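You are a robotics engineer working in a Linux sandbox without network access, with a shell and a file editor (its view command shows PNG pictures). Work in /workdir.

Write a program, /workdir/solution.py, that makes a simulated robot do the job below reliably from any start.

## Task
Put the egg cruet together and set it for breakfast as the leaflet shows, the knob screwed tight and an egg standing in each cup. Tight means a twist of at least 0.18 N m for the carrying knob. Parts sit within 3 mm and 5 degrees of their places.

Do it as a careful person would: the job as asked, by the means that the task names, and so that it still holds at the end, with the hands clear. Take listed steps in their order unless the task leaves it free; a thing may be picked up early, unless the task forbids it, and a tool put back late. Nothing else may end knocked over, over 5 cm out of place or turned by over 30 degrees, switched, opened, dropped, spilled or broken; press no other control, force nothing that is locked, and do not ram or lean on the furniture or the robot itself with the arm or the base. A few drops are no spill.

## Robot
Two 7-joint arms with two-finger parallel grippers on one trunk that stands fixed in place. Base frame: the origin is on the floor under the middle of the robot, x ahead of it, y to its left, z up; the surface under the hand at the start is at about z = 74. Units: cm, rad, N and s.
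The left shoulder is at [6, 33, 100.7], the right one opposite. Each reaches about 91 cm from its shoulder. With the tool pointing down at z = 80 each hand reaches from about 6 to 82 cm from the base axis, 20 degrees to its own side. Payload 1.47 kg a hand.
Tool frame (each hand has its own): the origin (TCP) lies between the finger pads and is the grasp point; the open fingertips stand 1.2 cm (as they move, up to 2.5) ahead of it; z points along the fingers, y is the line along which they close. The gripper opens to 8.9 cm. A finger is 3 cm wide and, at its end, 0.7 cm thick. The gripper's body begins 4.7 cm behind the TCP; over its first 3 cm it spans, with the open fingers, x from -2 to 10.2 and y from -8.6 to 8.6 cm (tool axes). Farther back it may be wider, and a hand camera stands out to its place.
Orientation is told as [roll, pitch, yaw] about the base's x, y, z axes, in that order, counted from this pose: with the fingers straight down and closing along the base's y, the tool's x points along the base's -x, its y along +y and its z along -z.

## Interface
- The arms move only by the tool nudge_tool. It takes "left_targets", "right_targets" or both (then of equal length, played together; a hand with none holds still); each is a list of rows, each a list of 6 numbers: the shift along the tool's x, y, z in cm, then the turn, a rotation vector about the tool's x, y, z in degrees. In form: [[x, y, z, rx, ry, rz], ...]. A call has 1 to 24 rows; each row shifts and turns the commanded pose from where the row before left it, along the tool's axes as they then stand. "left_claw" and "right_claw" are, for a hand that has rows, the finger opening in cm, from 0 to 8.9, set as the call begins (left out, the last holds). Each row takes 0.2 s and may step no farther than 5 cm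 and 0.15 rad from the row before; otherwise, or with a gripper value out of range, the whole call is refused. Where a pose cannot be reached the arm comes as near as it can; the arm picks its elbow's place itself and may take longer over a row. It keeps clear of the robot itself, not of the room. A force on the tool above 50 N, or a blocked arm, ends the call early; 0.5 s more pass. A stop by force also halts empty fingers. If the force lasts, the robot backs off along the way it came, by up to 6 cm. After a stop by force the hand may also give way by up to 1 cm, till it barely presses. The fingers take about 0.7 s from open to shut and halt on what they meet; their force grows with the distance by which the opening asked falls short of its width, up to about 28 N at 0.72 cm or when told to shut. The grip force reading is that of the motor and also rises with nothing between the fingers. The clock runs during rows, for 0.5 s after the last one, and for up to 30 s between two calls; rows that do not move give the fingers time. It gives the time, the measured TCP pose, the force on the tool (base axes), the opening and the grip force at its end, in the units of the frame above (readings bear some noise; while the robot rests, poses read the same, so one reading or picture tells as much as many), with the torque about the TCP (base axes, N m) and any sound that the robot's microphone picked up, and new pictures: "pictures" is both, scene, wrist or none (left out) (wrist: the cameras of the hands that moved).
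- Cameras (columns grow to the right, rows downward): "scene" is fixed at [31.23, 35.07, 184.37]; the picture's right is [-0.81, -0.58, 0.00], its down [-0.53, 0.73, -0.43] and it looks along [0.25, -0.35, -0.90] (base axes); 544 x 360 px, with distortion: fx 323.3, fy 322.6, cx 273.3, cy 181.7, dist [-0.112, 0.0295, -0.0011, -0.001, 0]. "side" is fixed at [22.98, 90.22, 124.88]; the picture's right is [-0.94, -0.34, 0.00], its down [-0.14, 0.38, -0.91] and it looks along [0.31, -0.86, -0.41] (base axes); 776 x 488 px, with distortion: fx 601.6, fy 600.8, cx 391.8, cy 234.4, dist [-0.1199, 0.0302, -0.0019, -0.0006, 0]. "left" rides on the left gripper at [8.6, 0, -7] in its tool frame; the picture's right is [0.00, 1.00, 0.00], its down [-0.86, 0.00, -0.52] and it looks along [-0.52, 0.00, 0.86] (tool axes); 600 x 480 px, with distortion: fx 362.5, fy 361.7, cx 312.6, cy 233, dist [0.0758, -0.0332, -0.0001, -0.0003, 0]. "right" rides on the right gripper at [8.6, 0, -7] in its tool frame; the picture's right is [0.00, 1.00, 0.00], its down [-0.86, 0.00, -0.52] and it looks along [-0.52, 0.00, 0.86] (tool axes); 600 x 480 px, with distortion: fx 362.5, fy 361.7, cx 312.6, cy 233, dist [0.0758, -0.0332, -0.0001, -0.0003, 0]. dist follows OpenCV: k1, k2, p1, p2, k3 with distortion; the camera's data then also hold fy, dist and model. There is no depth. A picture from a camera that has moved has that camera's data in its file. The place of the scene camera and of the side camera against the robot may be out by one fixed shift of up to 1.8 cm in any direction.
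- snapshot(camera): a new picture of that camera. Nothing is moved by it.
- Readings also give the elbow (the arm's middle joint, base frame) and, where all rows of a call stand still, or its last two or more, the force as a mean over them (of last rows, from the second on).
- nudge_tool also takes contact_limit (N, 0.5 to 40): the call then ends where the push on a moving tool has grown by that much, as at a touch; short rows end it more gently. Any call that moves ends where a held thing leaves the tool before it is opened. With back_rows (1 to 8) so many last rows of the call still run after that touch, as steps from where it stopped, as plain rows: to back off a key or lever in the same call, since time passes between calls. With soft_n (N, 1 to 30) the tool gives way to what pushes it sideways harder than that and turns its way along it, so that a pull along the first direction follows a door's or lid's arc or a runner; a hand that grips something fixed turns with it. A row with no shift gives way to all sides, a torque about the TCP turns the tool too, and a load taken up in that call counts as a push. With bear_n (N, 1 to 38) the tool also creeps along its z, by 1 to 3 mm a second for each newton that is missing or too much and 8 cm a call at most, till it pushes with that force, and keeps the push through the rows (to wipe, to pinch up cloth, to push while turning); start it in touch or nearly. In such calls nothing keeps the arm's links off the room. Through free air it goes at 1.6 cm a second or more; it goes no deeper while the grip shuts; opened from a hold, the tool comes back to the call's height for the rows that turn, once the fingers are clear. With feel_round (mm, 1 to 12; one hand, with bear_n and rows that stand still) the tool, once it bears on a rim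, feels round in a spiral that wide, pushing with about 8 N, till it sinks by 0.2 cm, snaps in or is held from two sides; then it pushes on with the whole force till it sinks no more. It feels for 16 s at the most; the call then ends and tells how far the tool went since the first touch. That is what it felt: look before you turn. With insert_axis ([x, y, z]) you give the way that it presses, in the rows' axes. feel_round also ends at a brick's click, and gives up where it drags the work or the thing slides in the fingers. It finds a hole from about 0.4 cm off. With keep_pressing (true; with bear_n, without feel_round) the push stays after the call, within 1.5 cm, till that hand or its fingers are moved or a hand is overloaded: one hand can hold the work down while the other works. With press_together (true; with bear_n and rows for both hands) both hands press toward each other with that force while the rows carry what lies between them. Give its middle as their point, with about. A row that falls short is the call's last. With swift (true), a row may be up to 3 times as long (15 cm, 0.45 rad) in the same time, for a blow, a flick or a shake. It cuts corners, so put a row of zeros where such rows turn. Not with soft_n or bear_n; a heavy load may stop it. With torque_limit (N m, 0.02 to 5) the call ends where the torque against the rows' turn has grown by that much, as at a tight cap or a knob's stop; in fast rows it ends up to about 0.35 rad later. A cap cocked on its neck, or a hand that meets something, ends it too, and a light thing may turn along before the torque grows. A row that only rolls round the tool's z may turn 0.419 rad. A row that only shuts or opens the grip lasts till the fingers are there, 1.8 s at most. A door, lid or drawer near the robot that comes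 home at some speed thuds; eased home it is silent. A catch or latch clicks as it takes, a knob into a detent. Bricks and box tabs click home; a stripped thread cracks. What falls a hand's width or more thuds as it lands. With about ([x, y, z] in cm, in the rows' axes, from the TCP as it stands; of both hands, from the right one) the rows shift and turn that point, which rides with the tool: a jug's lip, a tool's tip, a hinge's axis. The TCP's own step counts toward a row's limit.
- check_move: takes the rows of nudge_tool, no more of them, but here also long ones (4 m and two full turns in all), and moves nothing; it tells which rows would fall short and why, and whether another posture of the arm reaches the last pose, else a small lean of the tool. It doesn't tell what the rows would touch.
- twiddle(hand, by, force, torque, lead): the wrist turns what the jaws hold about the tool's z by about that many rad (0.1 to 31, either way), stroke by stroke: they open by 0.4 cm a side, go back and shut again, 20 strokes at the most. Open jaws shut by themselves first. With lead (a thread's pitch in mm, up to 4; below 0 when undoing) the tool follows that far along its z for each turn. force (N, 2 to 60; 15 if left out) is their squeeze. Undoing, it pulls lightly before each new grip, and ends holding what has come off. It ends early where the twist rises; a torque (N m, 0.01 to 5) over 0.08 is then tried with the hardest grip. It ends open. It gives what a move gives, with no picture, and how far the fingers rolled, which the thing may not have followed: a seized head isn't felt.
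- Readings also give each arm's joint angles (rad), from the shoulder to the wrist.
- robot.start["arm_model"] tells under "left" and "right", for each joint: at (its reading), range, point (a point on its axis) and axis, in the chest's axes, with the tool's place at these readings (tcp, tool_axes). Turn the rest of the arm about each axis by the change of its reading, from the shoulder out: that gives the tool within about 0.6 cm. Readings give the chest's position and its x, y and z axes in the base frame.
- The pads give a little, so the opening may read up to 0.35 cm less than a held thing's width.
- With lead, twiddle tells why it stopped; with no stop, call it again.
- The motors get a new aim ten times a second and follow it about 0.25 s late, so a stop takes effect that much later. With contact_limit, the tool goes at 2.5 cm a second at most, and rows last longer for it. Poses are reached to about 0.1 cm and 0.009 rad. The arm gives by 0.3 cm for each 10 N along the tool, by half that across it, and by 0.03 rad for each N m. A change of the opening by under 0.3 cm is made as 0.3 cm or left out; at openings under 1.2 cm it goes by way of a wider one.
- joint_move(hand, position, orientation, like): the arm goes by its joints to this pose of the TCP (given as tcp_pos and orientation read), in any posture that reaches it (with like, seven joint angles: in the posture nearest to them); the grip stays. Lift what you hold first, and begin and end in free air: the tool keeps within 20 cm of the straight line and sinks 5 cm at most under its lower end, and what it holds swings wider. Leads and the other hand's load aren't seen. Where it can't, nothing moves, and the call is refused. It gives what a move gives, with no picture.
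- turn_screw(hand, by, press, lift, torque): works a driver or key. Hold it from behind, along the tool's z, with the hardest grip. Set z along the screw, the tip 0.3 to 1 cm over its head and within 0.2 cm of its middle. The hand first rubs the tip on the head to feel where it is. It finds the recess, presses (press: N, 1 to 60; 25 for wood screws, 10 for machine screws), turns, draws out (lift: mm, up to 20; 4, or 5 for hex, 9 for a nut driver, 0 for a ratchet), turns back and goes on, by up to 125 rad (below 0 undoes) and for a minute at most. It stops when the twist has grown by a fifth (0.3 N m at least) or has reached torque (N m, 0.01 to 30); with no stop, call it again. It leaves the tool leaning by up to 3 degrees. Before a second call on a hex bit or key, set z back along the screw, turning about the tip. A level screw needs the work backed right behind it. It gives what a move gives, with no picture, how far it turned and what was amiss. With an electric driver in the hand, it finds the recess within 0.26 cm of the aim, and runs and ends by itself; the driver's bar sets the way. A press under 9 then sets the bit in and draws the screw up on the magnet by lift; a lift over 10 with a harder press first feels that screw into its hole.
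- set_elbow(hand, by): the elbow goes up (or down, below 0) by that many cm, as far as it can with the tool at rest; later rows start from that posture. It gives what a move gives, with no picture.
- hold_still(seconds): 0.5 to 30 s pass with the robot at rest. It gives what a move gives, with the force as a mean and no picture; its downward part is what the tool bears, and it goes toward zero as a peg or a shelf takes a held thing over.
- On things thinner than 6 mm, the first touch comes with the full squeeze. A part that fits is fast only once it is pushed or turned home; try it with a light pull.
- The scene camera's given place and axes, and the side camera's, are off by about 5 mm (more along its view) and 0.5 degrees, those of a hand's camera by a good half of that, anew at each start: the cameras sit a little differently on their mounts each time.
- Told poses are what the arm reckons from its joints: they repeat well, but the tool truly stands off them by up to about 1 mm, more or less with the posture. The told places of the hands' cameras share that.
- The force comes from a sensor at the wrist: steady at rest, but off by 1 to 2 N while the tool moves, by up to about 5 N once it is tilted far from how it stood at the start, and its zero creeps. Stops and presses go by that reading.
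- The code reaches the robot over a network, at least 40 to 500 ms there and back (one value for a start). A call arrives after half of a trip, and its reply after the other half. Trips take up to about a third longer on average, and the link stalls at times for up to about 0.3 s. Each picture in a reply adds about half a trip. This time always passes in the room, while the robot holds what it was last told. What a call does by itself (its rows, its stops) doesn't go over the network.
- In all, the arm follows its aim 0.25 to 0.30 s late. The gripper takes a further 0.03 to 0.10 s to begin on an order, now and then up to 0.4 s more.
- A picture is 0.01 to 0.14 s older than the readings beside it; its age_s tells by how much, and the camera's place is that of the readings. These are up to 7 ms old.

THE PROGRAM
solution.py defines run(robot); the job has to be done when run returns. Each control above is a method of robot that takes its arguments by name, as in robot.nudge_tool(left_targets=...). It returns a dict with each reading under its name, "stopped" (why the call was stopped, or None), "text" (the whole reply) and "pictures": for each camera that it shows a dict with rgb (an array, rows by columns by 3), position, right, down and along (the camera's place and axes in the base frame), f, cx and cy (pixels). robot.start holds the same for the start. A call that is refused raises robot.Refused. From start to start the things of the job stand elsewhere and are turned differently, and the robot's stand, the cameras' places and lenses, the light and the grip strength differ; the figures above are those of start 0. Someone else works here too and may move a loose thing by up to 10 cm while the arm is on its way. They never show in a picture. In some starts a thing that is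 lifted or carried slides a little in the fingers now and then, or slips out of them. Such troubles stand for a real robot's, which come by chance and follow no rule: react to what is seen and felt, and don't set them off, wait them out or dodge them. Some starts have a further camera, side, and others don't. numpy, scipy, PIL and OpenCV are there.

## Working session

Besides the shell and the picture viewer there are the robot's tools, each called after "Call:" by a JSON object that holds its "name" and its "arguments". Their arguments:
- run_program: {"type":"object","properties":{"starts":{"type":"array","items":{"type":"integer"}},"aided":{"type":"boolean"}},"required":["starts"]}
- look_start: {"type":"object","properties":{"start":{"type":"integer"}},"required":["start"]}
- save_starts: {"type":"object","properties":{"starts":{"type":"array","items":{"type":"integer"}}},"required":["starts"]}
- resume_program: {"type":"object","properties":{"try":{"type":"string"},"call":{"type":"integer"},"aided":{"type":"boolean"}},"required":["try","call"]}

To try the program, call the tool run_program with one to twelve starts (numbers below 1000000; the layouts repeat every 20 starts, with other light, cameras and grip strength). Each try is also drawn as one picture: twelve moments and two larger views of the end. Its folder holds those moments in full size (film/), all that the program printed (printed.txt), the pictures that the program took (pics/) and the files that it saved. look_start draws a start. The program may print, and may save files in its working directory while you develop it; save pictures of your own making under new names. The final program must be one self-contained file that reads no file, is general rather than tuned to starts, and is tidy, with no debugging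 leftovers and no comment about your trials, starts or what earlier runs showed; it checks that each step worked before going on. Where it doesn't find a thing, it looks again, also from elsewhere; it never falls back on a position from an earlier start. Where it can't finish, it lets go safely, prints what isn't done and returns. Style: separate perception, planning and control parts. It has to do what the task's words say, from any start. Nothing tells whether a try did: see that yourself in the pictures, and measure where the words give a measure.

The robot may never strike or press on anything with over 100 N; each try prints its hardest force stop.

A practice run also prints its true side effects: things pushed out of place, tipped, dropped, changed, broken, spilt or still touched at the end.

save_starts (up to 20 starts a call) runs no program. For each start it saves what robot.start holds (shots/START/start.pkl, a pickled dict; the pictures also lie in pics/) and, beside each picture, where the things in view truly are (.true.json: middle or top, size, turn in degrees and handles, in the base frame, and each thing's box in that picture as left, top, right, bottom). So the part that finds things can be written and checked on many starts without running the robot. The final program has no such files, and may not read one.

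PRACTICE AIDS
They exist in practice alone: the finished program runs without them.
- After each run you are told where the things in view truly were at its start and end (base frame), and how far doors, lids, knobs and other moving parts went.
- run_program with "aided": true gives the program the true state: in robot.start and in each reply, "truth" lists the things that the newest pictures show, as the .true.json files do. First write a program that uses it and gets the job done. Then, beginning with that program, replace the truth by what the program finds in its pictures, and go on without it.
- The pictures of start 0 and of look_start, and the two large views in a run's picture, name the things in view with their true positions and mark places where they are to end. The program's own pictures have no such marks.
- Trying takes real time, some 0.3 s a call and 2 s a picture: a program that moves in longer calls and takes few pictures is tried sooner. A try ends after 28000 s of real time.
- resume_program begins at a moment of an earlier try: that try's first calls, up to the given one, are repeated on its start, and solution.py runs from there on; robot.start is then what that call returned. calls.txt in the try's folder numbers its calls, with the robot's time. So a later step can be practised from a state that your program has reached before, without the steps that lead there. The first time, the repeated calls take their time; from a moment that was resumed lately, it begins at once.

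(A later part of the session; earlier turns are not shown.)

```bash
cd /workdir; cat src/00*.py src/10*.py src/20*.py src/22*.py src/24*.py
```

```text
"""Assemble the egg cruet as its leaflet shows and set it for breakfast.

The file has five sections: geometry, the models of the things, perception, planning and
control; the job at the end ties them together. Lengths are in cm, poses are 4 x 4 matrices.
"""
from dataclasses import dataclass, field
from functools import cached_property

import cv2
import numpy as np
from scipy.spatial.transform import Rotation

# ======================================================================================
# Geometry
# ======================================================================================

X, Y, Z = np.eye(3)


def unit(vectors):
    vectors = np.asarray(vectors, float)
    return vectors / np.maximum(np.linalg.norm(vectors, axis=-1, keepdims=True), 1e-9)


def frame(rotation=np.eye(3), origin=(0, 0, 0)):
    """Poses from rotations and origins, which broadcast against each other."""
    rotation, origin = np.asarray(rotation, float), np.asarray(origin, float)
    pose = np.zeros(np.broadcast_shapes(rotation.shape[:-2], origin.shape[:-1]) + (4, 4))
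    pose[..., :3, :3], pose[..., :3, 3], pose[..., 3, 3] = rotation, origin, 1
    return pose


def shift(x=0.0, y=0.0, z=0.0):
    return frame(origin=np.stack(np.broadcast_arrays(x, y, z), -1))


def turn(axis, degrees):
    return frame(Rotation.from_rotvec(np.multiply.outer(np.radians(degrees), axis)).as_matrix())


def inverse(pose):
    rotation = np.swapaxes(pose[..., :3, :3], -1, -2)
    return frame(rotation, -(rotation @ pose[..., :3, 3:])[..., 0])


def place(pose, points):
    """Points given in the pose's frame, expressed in the frame around it."""
    points = np.asarray(points, float)
    if points.ndim == 1:
        return pose[..., :3, :3] @ points + pose[..., :3, 3]
    return points @ np.swapaxes(pose[..., :3, :3], -1, -2) + pose[..., None, :3, 3]


def products(first, second):
    """Every pose of the first set followed by every pose of the second."""
    return (np.reshape(first, (-1, 1, 4, 4)) @ np.reshape(second, (1, -1, 4, 4))).reshape(-1, 4, 4)


def moved(pose, step, pivot):
    """The pose after a shift step[:3] and a turn step[3:] about the pivot."""
    change = Rotation.from_rotvec(step[3:]).as_matrix()
    return frame(change, pivot + step[:3] - change @ pivot) @ pose


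def rotation_between(first, second):
    """The rotation vector that takes the first pose's axes to the second's."""
    change = second[..., :3, :3] @ np.swapaxes(first[..., :3, :3], -1, -2)
    return Rotation.from_matrix(change).as_rotvec()


def angle(first, second):
    return np.degrees(np.arccos(np.clip((unit(first) * unit(second)).sum(-1), -1, 1)))


def swing(source, target):
    """The smallest turn that takes one direction to another."""
    return turn(unit(np.cross(source, target) + 1e-9 * Y), angle(source, target))


def span(reach, step):
    """Values from -reach to reach that include zero."""
    count = int(round(reach / step))
    return step * np.arange(-count, count + 1)


def lattice(xs, ys, zs=(0.0,)):
    return np.stack(np.meshgrid(xs, ys, zs, indexing="ij"), -1).reshape(-1, 3)


@dataclass
class Solids:
    """A set of boxes with rounded upright edges; a cylinder is a box that is all rounding."""
    poses: np.ndarray
    halves: np.ndarray
    roundings: np.ndarray

    def __add__(self, other):
        return Solids(np.concatenate([self.poses, other.poses]), np.concatenate([self.halves, other.halves]),
                      np.concatenate([self.roundings, other.roundings]))

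    def __getitem__(self, chosen):
        return Solids(self.poses[chosen], self.halves[chosen], self.roundings[chosen])

    def at(self, pose):
        return Solids(pose @ self.poses, self.halves, self.roundings)

    def grown(self, margin):
        return Solids(self.poses, self.halves + margin, np.maximum(self.roundings + margin, 0))

    def to_local(self, points):
        return (points - self.poses[:, None, :3, 3]) @ self.poses[:, :3, :3]

    def local_distances(self, local):
        beyond, rounding = np.abs(local) - self.halves[:, None], self.roundings[:, None]
        x, y, z = beyond[..., 0] + rounding, beyond[..., 1] + rounding, beyond[..., 2]
        side = np.sqrt(np.maximum(x, 0) ** 2 + np.maximum(y, 0) ** 2) + np.minimum(np.maximum(x, y), 0) - rounding
        return np.sqrt(np.maximum(side, 0) ** 2 + np.maximum(z, 0) ** 2) + np.minimum(np.maximum(side, z), 0)

    def distances(self, points):
        """The signed distance of each solid (rows) to each point (columns)."""
        return self.local_distances(self.to_local(np.reshape(points, (-1, 3))))

    def clearance(self, centres, radii, limit=3.0):
        """For each row of spheres, its least distance to any solid, up to the limit."""
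        middles = centres.mean(1)
        extents = (np.linalg.norm(centres - middles[:, None], axis=2) + radii).max(1)
        least = np.full(len(centres), limit)
        for index, near in enumerate(self.distances(middles) < extents + limit):
            if near.any():
                gaps = self[[index]].distances(centres[near]).reshape(near.sum(), -1) - radii
                least[near] = np.minimum(least[near], gaps.min(1))
        return least

    def block(self, points, eye):
        """Which of the points are hidden from the eye."""
        start = self.to_local(points)
        way = self.to_local(eye[None]) - start + 1e-9
        first, second = (-self.halves[:, None] - start) / way, (self.halves[:, None] - start) / way
        enter = np.maximum(np.minimum(first, second).max(2), 0.25 / np.linalg.norm(eye - points, axis=1))
        leave = np.minimum(np.maximum(first, second).min(2), 1)
        inside = self.local_distances(start + way * ((enter + leave) / 2)[..., None]) < 0
        return ((enter < leave) & inside).any(0)


NOTHING = Solids(np.zeros((0, 4, 4)), np.zeros((0, 3)), np.zeros(0))


def box(xs, ys, zs, rounding=0.0):
    limits = np.array([xs, ys, zs], float)
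    return Solids(frame(origin=[limits.mean(1)]), np.abs(np.diff(limits)).T / 2, np.array([rounding]))


def cylinder(radius, zs, x=0.0, y=0.0):
    return box((x - radius, x + radius), (y - radius, y + radius), zs, radius)


def rounded_outline(half_x, half_y, rounding, step):
    """Points and outward normals round a rectangle with rounded corners."""
    inner = np.array([half_x - rounding, half_y - rounding, 0])
    arc_points = int(round(rounding * np.pi / 2 / step))
    points, normals = [], []
    for quarter in range(4):
        bearings = (quarter + (np.arange(arc_points) + 0.5) / max(arc_points, 1)) * np.pi / 2
        arc = np.stack([np.cos(bearings), np.sin(bearings), 0 * bearings], -1)
        side = np.round(turn(Z, 90 * quarter)[:3, 0])
        along = np.cross(Z, side)
        count = int(round(2 * abs(inner @ along) / step))
        fractions = (2 * np.arange(count) + 1) / max(count, 1) - 1
        points += [inner * (side + np.outer(fractions, along)) + rounding * side,
                   inner * (side + along) + rounding * arc]
        normals += [np.tile(side, (count, 1)), arc]
    return np.concatenate(points), np.concatenate(normals)


# ======================================================================================
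# Models: what the things look like and the room they take
# ======================================================================================
# A shape tells, for eyes given in its own frame, the edges that a camera sees there:
# points, tangents and which of them show.


class Lathe:
    """A turned shape: a profile of (radius, height) points and the rings that show on it."""

    def __init__(self, profile, rings=(), step=0.3):
        self.profile = np.array(profile, float)
        samples, normals = [], []
        for start, end in zip(self.profile, self.profile[1:]):
            count = max(1, int(round(np.linalg.norm(end - start) / step)))
            samples += [start + (end - start) * (k + 0.5) / count for k in range(count)]
            normals += [unit([end[1] - start[1], start[0] - end[0]])] * count
        self.samples, self.normals = np.array(samples), np.array(normals)
        circles = [rounded_outline(radius, radius, radius, step) for radius, _ in rings]
        self.ring_points = np.concatenate([np.zeros((0, 3))] + [c[0] + r[1] * Z for c, r in zip(circles, rings)])
        self.ring_tangents = np.cross(Z, np.concatenate([np.zeros((0, 3))] + [c[1] for c in circles]))

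    def radius(self, heights):
        return np.interp(heights, self.profile[:, 1], self.profile[:, 0], left=0, right=0)

    def edges(self, eyes):
        (radius, height), (outward, upward) = np.tile(self.samples.T, 2), np.tile(self.normals.T, 2)
        cosine = (radius - upward * (eyes[:, 2:] - height) / np.maximum(outward, 1e-3)) \
            / np.maximum(np.hypot(eyes[:, :1], eyes[:, 1:2]), 1e-3)
        bearing = np.arctan2(eyes[:, 1:2], eyes[:, :1]) \
            + np.repeat([1, -1], len(self.samples)) * np.arccos(np.clip(cosine, -1, 1))
        radial = np.stack([np.cos(bearing), np.sin(bearing), 0 * bearing], -1)
        points = radial * radius[:, None] + np.outer(height, Z)
        tangents = unit(np.cross(radial * outward[:, None] + np.outer(upward, Z), eyes[:, None] - points))
        repeat = (len(eyes), 1, 1)
        points = np.concatenate([points, np.tile(self.ring_points, repeat)], 1)
        tangents = np.concatenate([tangents, np.tile(self.ring_tangents, repeat)], 1)
        exists = np.concatenate([np.abs(cosine) < 1, np.ones((len(eyes), len(self.ring_points)), bool)], 1)
        return points, tangents, exists & ~self.hides(points, eyes)

    def hides(self, points, eyes):
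        steps = np.array([0.1, 0.25, 0.5, 0.8, 1.2, 1.7, 2.3, 3.0, 3.8, 4.7])
        probes = points + steps[:, None, None, None] * unit(eyes[:, None] - points)
        return (np.hypot(probes[..., 0], probes[..., 1]) < self.radius(probes[..., 2]) - 0.02).any(0)


class Ovoid:
    """A smooth egg shape on the z axis; taper narrows its top, flatness squashes it along x."""

    def __init__(self, radius, bottom, top, taper=0.0, flatness=1.0, count=48):
        latitude = np.linspace(-np.pi / 2, np.pi / 2, 91)
        self.centre = Z * (bottom + top) / 2
        self.radii = radius * np.cos(latitude) * (1 - taper * np.sin(latitude))
        self.heights = (top - bottom) / 2 * np.sin(latitude)
        self.slopes = np.arctan2(-np.gradient(self.radii), np.gradient(self.heights))
        self.scale = np.array([flatness, 1, 1])
        self.bearings = np.linspace(0, 2 * np.pi, count, endpoint=False)[:, None]

    def edges(self, eyes):
        eyes = ((eyes - self.centre) / self.scale)[:, None]
        ahead = unit(eyes)
        across = unit(np.cross(ahead, Z) + 1e-6 * X)
        sideways = np.cos(self.bearings) * across + np.sin(self.bearings) * np.cross(ahead, across)
        normals = sideways
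        for _ in range(3):
            slopes = np.arcsin(np.clip(normals[..., 2:], -1, 1))
            points = unit(normals * [1, 1, 0]) * np.interp(slopes, self.slopes, self.radii) \
                + Z * np.interp(slopes, self.slopes, self.heights)
            lean = (sideways * points).sum(-1) / (ahead * (eyes - points)).sum(-1)
            normals = unit(sideways + lean[..., None] * ahead)
        tangents = unit(np.cross(normals, eyes - points) * self.scale)
        return points * self.scale + self.centre, tangents, np.ones(points.shape[:2], bool)


class Slab:
    """A flat piece between two heights. Outlines are (x, y, half_x, half_y, rounding)."""

    def __init__(self, bottom, top, outlines=(), holes=(), step=0.3):
        pieces = []
        for outline, is_hole in [(o, False) for o in outlines] + [(h, True) for h in holes]:
            points, normals = rounded_outline(*outline[2:], step)
            for height, face in ((top, Z), (bottom, -Z)):
                faces = np.tile(face, (len(points), 1))
                pieces.append((points + [*outline[:2], height], np.cross(Z, normals),
                               faces, faces if is_hole else normals))
        self.points, self.tangents, self.faces, self.walls = map(np.concatenate, zip(*pieces))

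    def edges(self, eyes):
        sight = eyes[:, None] - self.points
        shows = ((sight * self.faces).sum(-1) > 0) | ((sight * self.walls).sum(-1) > 0)
        repeat = (len(eyes), 1, 1)
        return np.tile(self.points, repeat), np.tile(self.tangents, repeat), shows


PAINTS = ("tan", "brown", "yellow", "blue", "white", "dark", "black", "plain")


def band(paint, radius, height, slope=0.0):
    """Spots of paint round a turned shape, as rows of point, normal and paint number."""
    radial = turn(Z, np.arange(0, 360, 30))[:, :3, 0]
    return np.column_stack([radius * radial + height * Z, unit(radial + slope * Z), np.full(12, PAINTS.index(paint))])


def patch(paint, points, normal):
    return np.column_stack([points, np.tile(normal, (len(points), 1)), np.full(len(points), PAINTS.index(paint))])


def disc(paint, radius, height, normal):
    return patch(paint, band(paint, radius, height)[::2, :3], normal)


@dataclass(eq=False)
class Model:
    """A kind of thing. Its z runs from foot to top; rests are the tilts at which it can lie on a flat top."""
    name: str
    shapes: list
    spots: list
    solids: Solids
    height: float = 0.0
    rests: tuple = (0,)
    turned: bool = False

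    def edges(self, eyes):
        return [np.concatenate(parts, 1) for parts in zip(*(shape.edges(eyes) for shape in self.shapes))]

    def paint(self, eyes):
        """The spots of paint, their paint numbers and, for each eye, which of them face it."""
        spots = np.concatenate(self.spots)
        facing = (unit(eyes[:, None] - spots[:, :3]) * spots[:, 3:6]).sum(-1) > 0.35
        return spots[:, :3], spots[:, 6].astype(int), facing

    @cached_property
    def hull(self):
        """Points all over the surface."""
        return self.edges(100 * unit(lattice((-1, 0.1, 1), (-1, 0.1, 1), (-0.8, 0.1, 0.8))))[0].reshape(-1, 3)

    def centre(self, pose):
        return place(pose, self.height / 2 * Z)

    def lowest(self, pose):
        return place(pose, self.hull)[..., 2].min(-1)

    def resting(self, tilts, step=15):
        """Poses on the plane z = 0 with the middle over the origin, at every heading that makes a difference."""
        poses = np.concatenate([
            turn(Z, np.arange(0, 1 if self.turned and tilt % 180 == 0 else 360, step))
            @ turn(Y, tilt) @ shift(z=-self.height / 2) for tilt in tilts])
        return shift(z=-self.lowest(poses)) @ poses


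def pot(name, paint):
    return Model(name, [Lathe([(1.45, 0), (1.45, 4.52), (1.38, 4.55), (1.38, 5.25), (1.14, 5.6)],
                              rings=[(1.45, 0), (1.45, 4.53), (1.14, 5.6)])],
                 [band(paint, 1.45, height) for height in (0.6, 1.7, 2.8, 3.9)]
                 + [disc(paint, 0.8, 0, -Z), disc("plain", 0.7, 5.6, Z)],
                 cylinder(1.45, (0, 5.6)), 5.6, (0, 90, 180), True)


SALT, PEPPER = pot("salt pot", "white"), pot("pepper pot", "black")
COLUMN = Model("column",
               [Lathe([(1.2, 0), (1.2, 0.5), (1.08, 1.0), (1.08, 3.9), (1.2, 4.4), (1.2, 4.9)],
                      rings=[(1.2, 0), (1.2, 4.9), (0.8, 0), (0.8, 4.9)], step=0.25)],
               [band("tan", 1.1, height) for height in (0.6, 1.8, 3.1, 4.3)]
               + [disc("tan", 1.0, 0, -Z), disc("tan", 1.0, 4.9, Z)],
               cylinder(1.2, (0, 4.9)), 4.9, (0, 90), True)
KNOB = Model("knob",
             [Lathe([(1.02, 0), (1.02, 0.35), (0.65, 0.7), (0.52, 3.1), (1.4, 3.75), (1.4, 5.2), (0.86, 5.82)],
                    rings=[(1.02, 0), (1.4, 3.75), (0.86, 5.82)], step=0.25)],
             [band("plain", 0.6, 2.0), band("plain", 1.4, 4.5), disc("plain", 0.5, 5.8, Z), disc("plain", 0.7, 0, -Z)],
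             cylinder(1.02, (0, 0.7)) + cylinder(0.65, (0.7, 3.2)) + cylinder(1.42, (3.2, 5.82)),
             5.82, (0, 84, 180), True)
CUP = Model("cup",
            [Lathe([(1.71, 0), (1.71, 0.76), (1.15, 1.22), (1.2, 1.57), (1.87, 2.3), (2.18, 2.9), (2.36, 3.6),
                    (2.45, 4.4)],
                   rings=[(1.71, 0), (1.71, 0.68), (1.8, 2.2), (2.1, 2.74), (2.31, 3.38), (2.45, 4.4)])],
            [band("blue", 1.71, 0.4), band("blue", 2.0, 2.5, -0.5), band("blue", 2.4, 3.9, -0.1),
             disc("white", 1.4, 4.3, Z), disc("white", 1.0, 0, -Z)],
            cylinder(1.71, (0, 2.1)) + cylinder(2.2, (2.1, 2.9)) + cylinder(2.45, (2.9, 4.4)), 4.4, (0, 79, 180), True)
EGG = Model("egg", [Ovoid(2.145, 0, 5.7, taper=0.1, count=60)],
            [band("tan", *ring) for ring in ((1.0, 0.3, -3), (1.9, 1.3, -0.5), (2.15, 2.6, 0), (1.8, 4.1, 0.5),
                                             (1.0, 5.3, 2))],
            cylinder(1.55, (0, 5.7)) + cylinder(1.95, (0.7, 4.7)) + cylinder(2.15, (1.4, 3.8)), 5.7, (0, 88), True)

SPOON_HOLES = (-3.2, 3.2, -5.8, 5.8)
BAR = Model("spoon bar",
            [Slab(0, 1, [(0, 0, 1.3, 7.1, 1.3)], [(0, 0, 0.57, 0.57, 0)] + [(0, y, 0.53, 0.53, 0.53) for y in SPOON_HOLES])],
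            [patch("tan", lattice((-0.6, 0.6), (-4.5, -2, -1.2, 1.2, 2, 4.5), (z,)), normal)
             for z, normal in ((1, Z), (0, -Z))]
            + [patch("tan", lattice((1.3 * side,), span(5, 2), (0.5,)), side * X) for side in (-1, 1)],
            box((-1.3, 1.3), (-7.1, 7.1), (0, 1), 1.3), 1.0, (0, 90))
SPOON = Model("spoon",
              [Lathe([(0.2, 0), (0.34, 0.2), (0.34, 7.25), (0.24, 8.65)], rings=[(0.2, 0)]),
               Ovoid(1.03, 8.65, 11.7, flatness=0.34, count=36)],
              [band("yellow", 0.1, height) for height in (3.5, 5.5, 7.5)]
              + [band("yellow", 0.2, 9.7), band("yellow", 0.2, 10.7), disc("yellow", 0.1, 11, Z)],
              cylinder(0.34, (0, 8.65)) + box((-0.35, 0.35), (-1.03, 1.03), (8.65, 11.7), 0.35), 11.7, (88,))

CUP_SEATS = [(4.7, -3.6), (4.7, 3.6), (-4.7, -3.6), (-4.7, 3.6)]
POT_SEATS = {SALT: 9.0, PEPPER: -9.0}
BASE_THICKNESS, POST_HEIGHT, STUD_HEIGHT = 1.7, 5.85, 6.9
BASE_SLAB = box((-7.8, 7.8), (-11.5, 11.5), (-BASE_THICKNESS, 0), 4.0)
POST = box((-0.5, 0.5), (-0.5, 0.5), (0, POST_HEIGHT)) + cylinder(0.3, (POST_HEIGHT, STUD_HEIGHT))
BASE = Model("base",
             [Slab(-0.6, 0, holes=[(x, y, 1.75, 1.75, 1.75) for x, y in CUP_SEATS]
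                   + [(0, y, 1.5, 1.5, 1.5) for y in POT_SEATS.values()], step=0.35),
              Slab(-0.6, 0, holes=[(0, y, 0.485, 0.485, 0.485) for y in SPOON_HOLES], step=0.2)],
             [patch("white", lattice((-2.5, 2.5), (-7.5, -1.5, 1.5, 7.5)), Z)], BASE_SLAB + POST)

TABLE = Model("table", [Slab(-0.1, 0, [(0, 0, 40, 60, 0)], step=2.0)],
              [patch("white", lattice((-36, -25, 0), (-56, 56)), Z)], box((-40, 40), (-60, 60), (-10, 0)))
WALLS = box((-140, 60), (-80, -60), (-70, 200)) + box((40, 60), (-80, 160), (-70, 200))
TRAY_HEIGHT = 0.9
TRAY = Model("tray", [Slab(0, TRAY_HEIGHT, [(0, 0, 12.6, 13.6, 1.5)], step=1.0)],
             [patch("dark", lattice((-11.8, 11.8), span(12, 4), (TRAY_HEIGHT,)), Z),
              patch("dark", lattice(span(8, 4), (-12.8, 12.8), (TRAY_HEIGHT,)), Z)],
             box((-12.6, 12.6), (-13.6, 13.6), (0, TRAY_HEIGHT), 1.5))
RINGS = [(x, y) for x in (-0.3, -8.5) for y in (9.2, 1.0)]
RACK = box((7.2, 9.8), (-4.3, 12.3), (0, 3.7))
RACK_HOLES = [(8.5, y) for y in (10.75, 6.25, 1.75, -2.75)]
TRAY_FITTINGS = sum((cylinder(2.0, (0, 1.8), x, y) for x, y in RINGS), RACK)
LEAFLET_LEAN = turn(Y, -60)
LEAFLET = Model("leaflet", [Slab(-0.1, 0, [(14.85, 0, 14.85, 21, 0)], step=1.0)],
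                [patch("white", lattice((0.5, 29), span(20, 4)), Z)], box((0, 29.7), (-21, 21), (-8, 0)))
TEA_BOX = Model("tea box", [Slab(0, 6.0, [(0, 0, 7.0, 10.0, 0)], step=1.0)],
                [patch("brown", lattice((-6.4, 0, 6.4), (-9.4, -4, 4, 9.4), (6.0,)), Z),
                 patch("brown", lattice((-7.0,), (-9, -6, 6, 9), (1, 4)), -X)],
                box((-7.0, 7.0), (-10.0, 10.0), (0, 6.0)))


CAMERA = frame(np.column_stack([Y, unit([-0.8551, 0, -0.5185]), unit([-0.5185, 0, 0.8551])]), (8.6, 0, -7))
FULL_OPENING = 8.9
WRIST_BEHIND, WRIST_ASIDE, ARM_LENGTH = 24.65, 7.6, 64.9


def fingertip(width):
    """How far the fingertips stand ahead of the tool's origin; they swing on links."""
    return np.sqrt(5.5 ** 2 - (np.asarray(width) / 2 - 0.9) ** 2) - 3.0


# Spheres (x, y, z, radius) round the hand. A finger's are counted from the middle of its pad's tip.
FINGER_SPHERES = np.array([(x, 0.35, z, 0.37) for x in span(1.2, 0.6) for z in (-0.36, -0.85)]
                          + [(x, 0.65, z, 0.67) for x in span(0.9, 0.9) for z in (-1.6, -2.5, -3.4, -4.3)]
                          + [(0, y, z, 1.5) for y, z in ((0.8, -5.3), (1.9, -6.1), (3.0, -6.9), (4.0, -7.7))])
PALM_SPHERES = np.array([(0, y, -7.1, 2.6) for y in span(3.1, 1.55)]
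                        + [(0, -2, -10, 3.7), (0, 2, -10, 3.7), (0, -0.8, -13.5, 4.4), (0, 0.8, -13.5, 4.4),
                           (0, 0, -17, 5), (0, 0, -21, 5), (0, -5.4, -16.7, 1.8), (-4.4, 0, -9.4, 2.2),
                           (-4.4, 0, -11.2, 2.2), (9.3, 0, -8.5, 2.6), (7, 0, -10.3, 1.3), (5, 0, -11.6, 1.3)])
HAND_RADII = np.concatenate([FINGER_SPHERES[:, 3], FINGER_SPHERES[:, 3], PALM_SPHERES[:, 3]])
# Spheres (link, x, outward, z, radius) round the arm, from its shoulder, with all joints at zero.
ARM_SPHERES = np.array([(1, 0, 0, 12, 5), (2, 0, 0, 20, 5), (2, 4, 0, 28, 5.5), (3, 5.25, 6.3, 29.3, 4.7),
                        (3, 1, 6.3, 37, 4.7), (3, -2.5, 1, 42, 4.7), (4, -2.5, 0, 49, 4.5), (4, -2.5, 6, 56, 3.8),
                        (4, -2.5, 6, 63.55, 4.2), (5, -2.5, 0, 63.55, 4.5), (5, -10.1, 0, 62, 4.8)])


def hand_centres(widths):
    """The centres of the hand's spheres in the tool's frame, for one opening or many."""
    widths = np.asarray(widths, float)
    finger = FINGER_SPHERES[:, :3] + (np.multiply.outer(widths / 2, Y) + np.multiply.outer(fingertip(widths), Z))[..., None, :]
    palm = np.broadcast_to(PALM_SPHERES[:, :3], widths.shape + (len(PALM_SPHERES), 3))
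    return np.concatenate([finger, finger * [1, -1, 1], palm], -2)


def finger_solids(width):
    """The fingers as they stand in their own camera's sight."""
    tip, pad = fingertip(width), width / 2
    finger = box((-1.7, 1.7), (pad - 0.1, pad + 1.45), (tip - 5, tip + 0.15)) \
        + box((-1.6, 1.6), (pad - 0.4, pad + 5.5), (tip - 9, tip - 3.8))
    return finger + finger.at(turn(Z, 180))
```

```bash
cd /workdir; cat src/30*.py src/32*.py
```

```text
# ======================================================================================
# Perception
# ======================================================================================

DIRECTIONS = 8


def ramp(values, low, high):
    return np.clip((values - low) / (high - low), 0, 1)


class View:
    """An undistorted picture, the pose of its camera and what is known to block its sight."""

    def __init__(self, picture, mount=np.eye(4), offset=np.zeros(3)):
        axes = np.column_stack([picture["right"], picture["down"], picture["along"]])
        self.told = frame(Rotation.from_matrix(axes).as_matrix(), picture["position"] + offset)
        self.pose = self.told @ mount
        self.focal = np.array([picture["f"], picture.get("fy", picture["f"])])
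        self.centre = np.array([picture["cx"], picture["cy"]])
        lens = np.array([[self.focal[0], 0, self.centre[0]], [0, self.focal[1], self.centre[1]], [0, 0, 1]])
        raw = np.asarray(picture["rgb"], np.float32)
        self.size = np.array(raw.shape[1::-1])
        maps = cv2.initUndistortRectifyMap(lens, np.array(picture.get("dist", np.zeros(5))), None, lens,
                                           tuple(self.size), cv2.CV_32FC1)
        self.image = cv2.GaussianBlur(cv2.remap(raw, *maps, cv2.INTER_CUBIC, borderMode=cv2.BORDER_REPLICATE),
                                      (0, 0), 0.8)
        self.valid = np.all([(m > 3) & (m < limit - 4) for m, limit in zip(maps, self.size)], 0)
        self.valid[[0, -1]] = self.valid[:, [0, -1]] = False
        self.hand = self.load = NOTHING

    @property
    def eye(self):
        return self.pose[:3, 3]

    def project(self, points):
        """Pixels and depths of world points."""
        local = (points - self.eye) @ self.pose[:3, :3]
        depth = np.maximum(local[..., 2], 1e-3)
        return local[..., :2] / depth[..., None] * self.focal + self.centre, depth

    def pixel_size(self, point):
        return np.linalg.norm(point - self.eye) / self.focal[0]

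    def lookup(self, image, pixels):
        columns, rows = np.moveaxis(np.clip(np.rint(pixels), 0, self.size - 1).astype(int), -1, 0)
        return image[rows, columns]

    def sees(self, points, blockers=NOTHING):
        pixels, depth = self.project(points)
        return (depth > 1) & self.lookup(self.valid, pixels) & ~(self.hand + self.load + blockers).block(points, self.eye)

    @cached_property
    def grain(self):
        """Per pixel, the direction across the edge as a doubled-angle phasor as long as the contrast."""
        dx, dy = (cv2.Sobel(self.image, cv2.CV_32F, *order, scale=1 / 8) for order in ((1, 0), (0, 1)))
        real, imaginary = (cv2.blur(cv2.transform(part, np.full((1, 3), 1 / 3, np.float32)), (3, 3))
                           for part in (dx * dx - dy * dy, 2 * dx * dy))
        return ((real + 1j * imaginary) / np.maximum(np.hypot(real, imaginary), 1e-6) ** 0.5).astype(np.complex64)

    @cached_property
    def cues(self):
        """Maps, from 0 to 255, of edges in each direction and of each paint."""
        contrast, bearing = np.abs(self.grain) ** 2, np.angle(self.grain)
        strength = contrast / (contrast + 10)
        edges = [strength * ramp(np.cos(bearing - np.float32(2 * np.pi * k / DIRECTIONS)), 0.45, 0.9)
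                 for k in range(DIRECTIONS)]
        edges = [cv2.blur(cv2.dilate(edge, np.ones((3, 3))), (3, 3)) for edge in edges]
        return (255 * np.array(edges + self.paints()) * self.valid).astype(np.uint8)

    def paints(self):
        sample = self.image[::6, ::6].reshape(-1, 3) + 1
        neutral = sample[sample.max(1) < 1.5 * sample.min(1)]
        white = np.median(neutral[neutral.sum(1) >= np.percentile(neutral.sum(1), 70)], axis=0)
        red, green, blue = np.moveaxis((self.image + 4) / (white + 4), 2, 0)
        warmth, redness, light = np.log(red / blue), np.log(red / green), (red + green + blue) / 3
        plain = 1 - ramp(np.abs(warmth), 0.3, 0.5)
        maps = {"tan": ramp(warmth, 0.35, 0.6) * ramp(redness, 0.12, 0.22),
                "brown": ramp(warmth, 0.3, 0.55) * ramp(redness, 0.25, 0.4),
                "yellow": ramp(np.log(green / blue), 0.4, 0.7) * (1 - ramp(redness, 0.25, 0.35)),
                "blue": ramp(-warmth, 0.3, 0.6),
                "white": plain * ramp(light, 0.25, 0.5),
                "dark": plain * (1 - ramp(light, 0.5, 0.7)),
                "black": plain * (1 - ramp(light, 0.3, 0.55)),
                "plain": plain}
        return [maps[name] for name in PAINTS]

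    def hints(self, points, paints):
        """Whether there are edges among the points, in several directions, and one of the paints."""
        columns, rows = np.rint(self.project(points)[0]).clip(0, self.size - 1).astype(int).T
        cues = self.cues[:, rows, columns] > 128
        return cues[:DIRECTIONS].any(1).sum() > 3 and cues[DIRECTIONS + paints].any()

    def find_edges(self, pixels, normals, reach):
        """For each pixel, the offset along its normal to the likeliest edge, and how surely it is one."""
        offsets = np.arange(-reach - 1, reach + 1.01, 0.5)
        line = pixels[:, None] + offsets[:, None] * normals[:, None]
        aside = normals[:, None, ::-1] * [1.5, -1.5]
        profile = sum(cv2.remap(self.image, (line + k * aside).astype(np.float32), None, cv2.INTER_LINEAR,
                                borderMode=cv2.BORDER_REPLICATE) for k in (-1, 0, 1)) / 3
        contrast = np.linalg.norm(profile[:, 2:] - profile[:, :-2], axis=2) / np.sqrt(3)
        before, middle, after = contrast[:, :-2], contrast[:, 1:-1], contrast[:, 2:]
        offsets = offsets[2:-2]
        merit = np.sqrt(middle) * np.exp(-0.7 * (offsets / reach) ** 2) * (middle >= before) * (middle > after)
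        rows, best = np.arange(len(pixels)), merit.argmax(1)
        before, middle, after = before[rows, best], middle[rows, best], after[rows, best]
        between = np.clip(0.25 * (before - after) / np.minimum(before - 2 * middle + after, -1e-6), -0.5, 0.5)
        found = offsets[best] + between
        grain = self.lookup(self.grain, pixels + found[:, None] * normals)
        agreement = np.cos(np.angle(grain) - 2 * np.arctan2(normals[:, 1], normals[:, 0]))
        return found, middle ** 2 / (middle ** 2 + 6) * ramp(agreement, 0.3, 0.85) * (merit.max(1) > 0)


@dataclass
class Trace:
    """A model's visible edge points in one view, set against the edges of the picture."""
    points: np.ndarray
    normals: np.ndarray
    gradients: np.ndarray
    offsets: np.ndarray
    lengths: np.ndarray
    sureness: np.ndarray
    in_sight: float

    def jacobian(self, pivot):
        """How the offsets answer to a shift and to a turn about the pivot."""
        return np.hstack([self.gradients, np.cross(self.points - pivot, self.gradients)])


def trace(model, pose, view, blockers, reach, drift=(0, 0)):
    points, tangents, shows = (part[0] for part in model.edges(place(inverse(pose), view.eye)[None]))
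    points, tangents = place(pose, points[shows]), tangents[shows] @ pose[:3, :3].T
    clear = view.sees(points, blockers)
    if clear.sum() < 8:
        return None
    points, tangents = points[clear], tangents[clear]
    pixels, depth = view.project(points)
    along = view.project(points + 0.01 * tangents)[0] - pixels
    normals = unit(along[:, ::-1] * [1, -1])
    gradients = np.column_stack([normals * view.focal, -((pixels - view.centre) * normals).sum(1)])
    offsets, sureness = view.find_edges(pixels + drift, normals, reach)
    lengths = np.minimum(np.linalg.norm(along, axis=1) * depth / (0.01 * view.focal[0]), 1)
    return Trace(points, normals, gradients / depth[:, None] @ view.pose[:3, :3].T,
                 offsets, lengths, sureness, clear.mean())


def robust_step(jacobian, offsets, weights, prior, excess, reach):
    """Least squares that gives up on stray edges; prior is an information matrix, excess the way from its mean."""
    step = np.zeros(jacobian.shape[1])
    for scale in np.geomspace(reach, max(0.3 * reach, 0.9), 5):
        trust = 0.5 * weights / (1 + ((offsets - jacobian @ step) / scale) ** 2) ** 2
        step = np.linalg.solve(jacobian.T @ (jacobian * trust[:, None]) + prior,
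                               jacobian.T @ (trust * offsets) - prior @ excess)
    return step


@dataclass
class Fit:
    """A pose with the share of its outline that lies on edges and of its paint that is right.

    Sight counts the views that had it in sight, each by the share of the outline it could see.
    """
    pose: np.ndarray
    outline: float = 0.0
    paint: float = 0.0
    sight: float = 0.0

    @property
    def quality(self):
        return self.outline * (0.3 + 0.7 * self.paint) * min(1.0, 0.5 + self.sight)


FREE = (1.0, 1.0, 1.0, 0.3, 0.3, 0.3)
LEVEL = (1.0, 1.0, 0.05, 0.002, 0.002, 0.1)


def fit(model, pose, views, blockers=NOTHING, spread=FREE, axes=np.eye(3), reaches=(6, 4, 3, 2)):
    """Pull a pose onto the edges in the views; spread says how far it may go, along and about the axes.

    Each view but the last may be a pixel or so off, so the result agrees best with the last one.
    """
    slack = np.repeat([1.2] * (len(views) - 1) + [0.3], 2)
    prior = np.diag(np.concatenate([np.zeros(6), slack ** -2]))
    basis = np.kron(np.eye(2), axes)
    prior[:6, :6] = basis @ np.diag(np.array(spread) ** -2.0) @ basis.T
    excess = np.zeros(len(prior))
    for reach in reaches:
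        pivot = model.centre(pose)
        traces = {k: t for k, view in enumerate(views)
                  if (t := trace(model, pose, view, blockers, reach, excess[6 + 2 * k:8 + 2 * k]))}
        if not traces:
            return Fit(pose)
        jacobian = np.vstack([np.hstack([t.jacobian(pivot), np.kron(np.eye(len(views))[k], t.normals)])
                              for k, t in traces.items()])
        offsets, lengths, sureness = (np.concatenate([getattr(t, name) for t in traces.values()])
                                      for name in ("offsets", "lengths", "sureness"))
        step = robust_step(jacobian, offsets, lengths * sureness, prior, excess, reach)
        excess += step
        pose = moved(pose, step[:6], pivot)
    on_edge = sureness * np.exp(-0.5 * ((offsets - jacobian @ step) / 1.1) ** 2)
    return Fit(pose, np.average(on_edge, weights=lengths), paint_agreement(model, pose, views, blockers),
               sum(t.in_sight for t in traces.values()))


def paint_agreement(model, pose, views, blockers):
    values = []
    for view in views:
        spots, paints, facing = model.paint(place(inverse(pose), view.eye)[None])
        spots = place(pose, spots)
        shows = facing[0] & view.sees(spots, blockers)
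        columns, rows = np.rint(view.project(spots[shows])[0]).clip(0, view.size - 1).astype(int).T
        values += list(view.cues[DIRECTIONS + paints[shows], rows, columns] / 255)
    return np.mean(values) if values else 0.5


def spread_picks(weights, count):
    """For each row of weights, so many indices spread evenly over its weight."""
    sums = np.cumsum(weights + 1e-9, axis=1)
    marks = (np.arange(count) + 0.5) / count * sums[:, -1:]
    return (sums[:, None] < marks[..., None]).sum(2)


def match(model, poses, shifts, view, edge_count=48, paint_count=12):
    """How much the view looks like the model at each pose (rows) moved by each shift (columns)."""
    eyes = place(inverse(poses), view.eye - shifts.mean(0))
    points, tangents, shows = model.edges(eyes)
    lengths = np.linalg.norm(np.cross(tangents, unit(eyes[:, None] - points)), axis=2)
    picks = spread_picks(shows * lengths, edge_count)[..., None]
    points, tangents = np.take_along_axis(points, picks, 1), np.take_along_axis(tangents, picks, 1)
    central = shift(*shifts.mean(0)) @ poses
    along = view.project(place(central, points + 0.01 * tangents))[0] - view.project(place(central, points))[0]
    directions = np.rint(np.arctan2(-along[..., 0], along[..., 1]) * DIRECTIONS / np.pi).astype(int) % DIRECTIONS
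    spots, paints, facing = model.paint(eyes)
    picks = spread_picks(facing, paint_count)
    channels = np.concatenate([directions, DIRECTIONS + paints[picks]], 1).astype(np.int32)
    lens = view.pose[:3, :3] @ np.array([[view.focal[0], 0, 0], [0, view.focal[1], 0], [*(view.centre + 0.5), 1]])
    rays = ((place(poses, np.concatenate([points, spots[picks]], 1)) - view.eye) @ lens).astype(np.float32)
    steps = (shifts @ lens).astype(np.float32)
    depth = np.maximum(rays[..., 2:] + steps[:, 2], 1)
    columns, rows = (((rays[..., k:k + 1] + steps[:, k]) / depth).clip(0, int(view.size[k]) - 1).astype(np.int32)
                     for k in (0, 1))
    values = view.cues.ravel().take((channels[..., None] * int(view.size[1]) + rows) * int(view.size[0]) + columns)
    return values[:, :edge_count].mean(1) / 255 * (0.3 + 0.7 * values[:, edge_count:].mean(1) / 255)


def best_matches(model, poses, shifts, views, count, apart=1.0):
    """The best scores over all views with their poses; each differs from the better ones in place or direction."""
    centres = model.centre(poses).mean(0) + shifts
    total, weight = np.zeros((len(poses), len(shifts))), np.full(len(shifts), 0.15)
    for view in views:
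        sees = view.sees(centres) if model.height else np.ones(len(shifts), bool)
        if sees.any():
            total[:, sees] += match(model, poses, shifts[sees], view)
            weight += sees
    scores, found = total / weight, []
    for _ in range(count):
        row, column = np.unravel_index(scores.argmax(), scores.shape)
        if scores[row, column] <= 0:
            break
        found.append((scores[row, column], shift(*shifts[column]) @ poses[row]))
        alike = angle(poses[:, :3, 2], poses[row, :3, 2]) < 40
        scores[np.ix_(alike, np.linalg.norm(shifts - shifts[column], axis=1) <= apart)] = 0
    return found


def calibrate(views, base):
    """The correction to a hand camera's told mount, and the base's pose, from views of the base."""
    spread = np.concatenate([[1, 1, 0.15, 0.002, 0.002, 0.1], [0.4] * 3, [0.007] * 3, [0.8] * 2 * len(views)])
    excess, mount = np.zeros(len(spread)), np.eye(4)
    sights = [fit(BASE, pose, [view], POST.at(pose), LEVEL[:2] + (0.5,) + LEVEL[3:]) for view in views
              for _, pose in best_matches(BASE, base[None], lattice(span(1.6, 0.1), span(1.6, 0.1)), [view], 1)]
    targets = []
    for view, sight in zip(views, sights):
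        found = trace(BASE, sight.pose, view, POST.at(sight.pose), 2) if sight.quality > 0.35 else None
        if found:
            pixels = view.project(found.points)[0] + found.offsets[:, None] * found.normals
            targets.append((view, place(inverse(sight.pose), found.points), pixels, found))
    for reach in (30, 8, 3, 2) if targets else ():
        rows, offsets = [], []
        for k, (view, local, pixels, found) in enumerate(targets):
            view.pose = view.told @ mount
            camera = -found.jacobian(view.eye) @ np.kron(np.eye(2), view.pose[:3, :3])
            rows.append(np.hstack([found.jacobian(base[:3, 3]), camera, np.kron(np.eye(len(views))[k], found.normals)]))
            miss = pixels - view.project(place(base, local))[0] - excess[12 + 2 * k:14 + 2 * k]
            offsets.append((miss * found.normals).sum(1))
        weights = np.concatenate([found.sureness * found.lengths for *_, found in targets])
        step = robust_step(np.vstack(rows), np.concatenate(offsets), weights, np.diag(spread ** -2), excess, reach)
        excess += step
        base, mount = moved(base, step[:6], base[:3, 3]), mount @ moved(np.eye(4), step[6:12], np.zeros(3))
    return mount, base, len(targets)
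```

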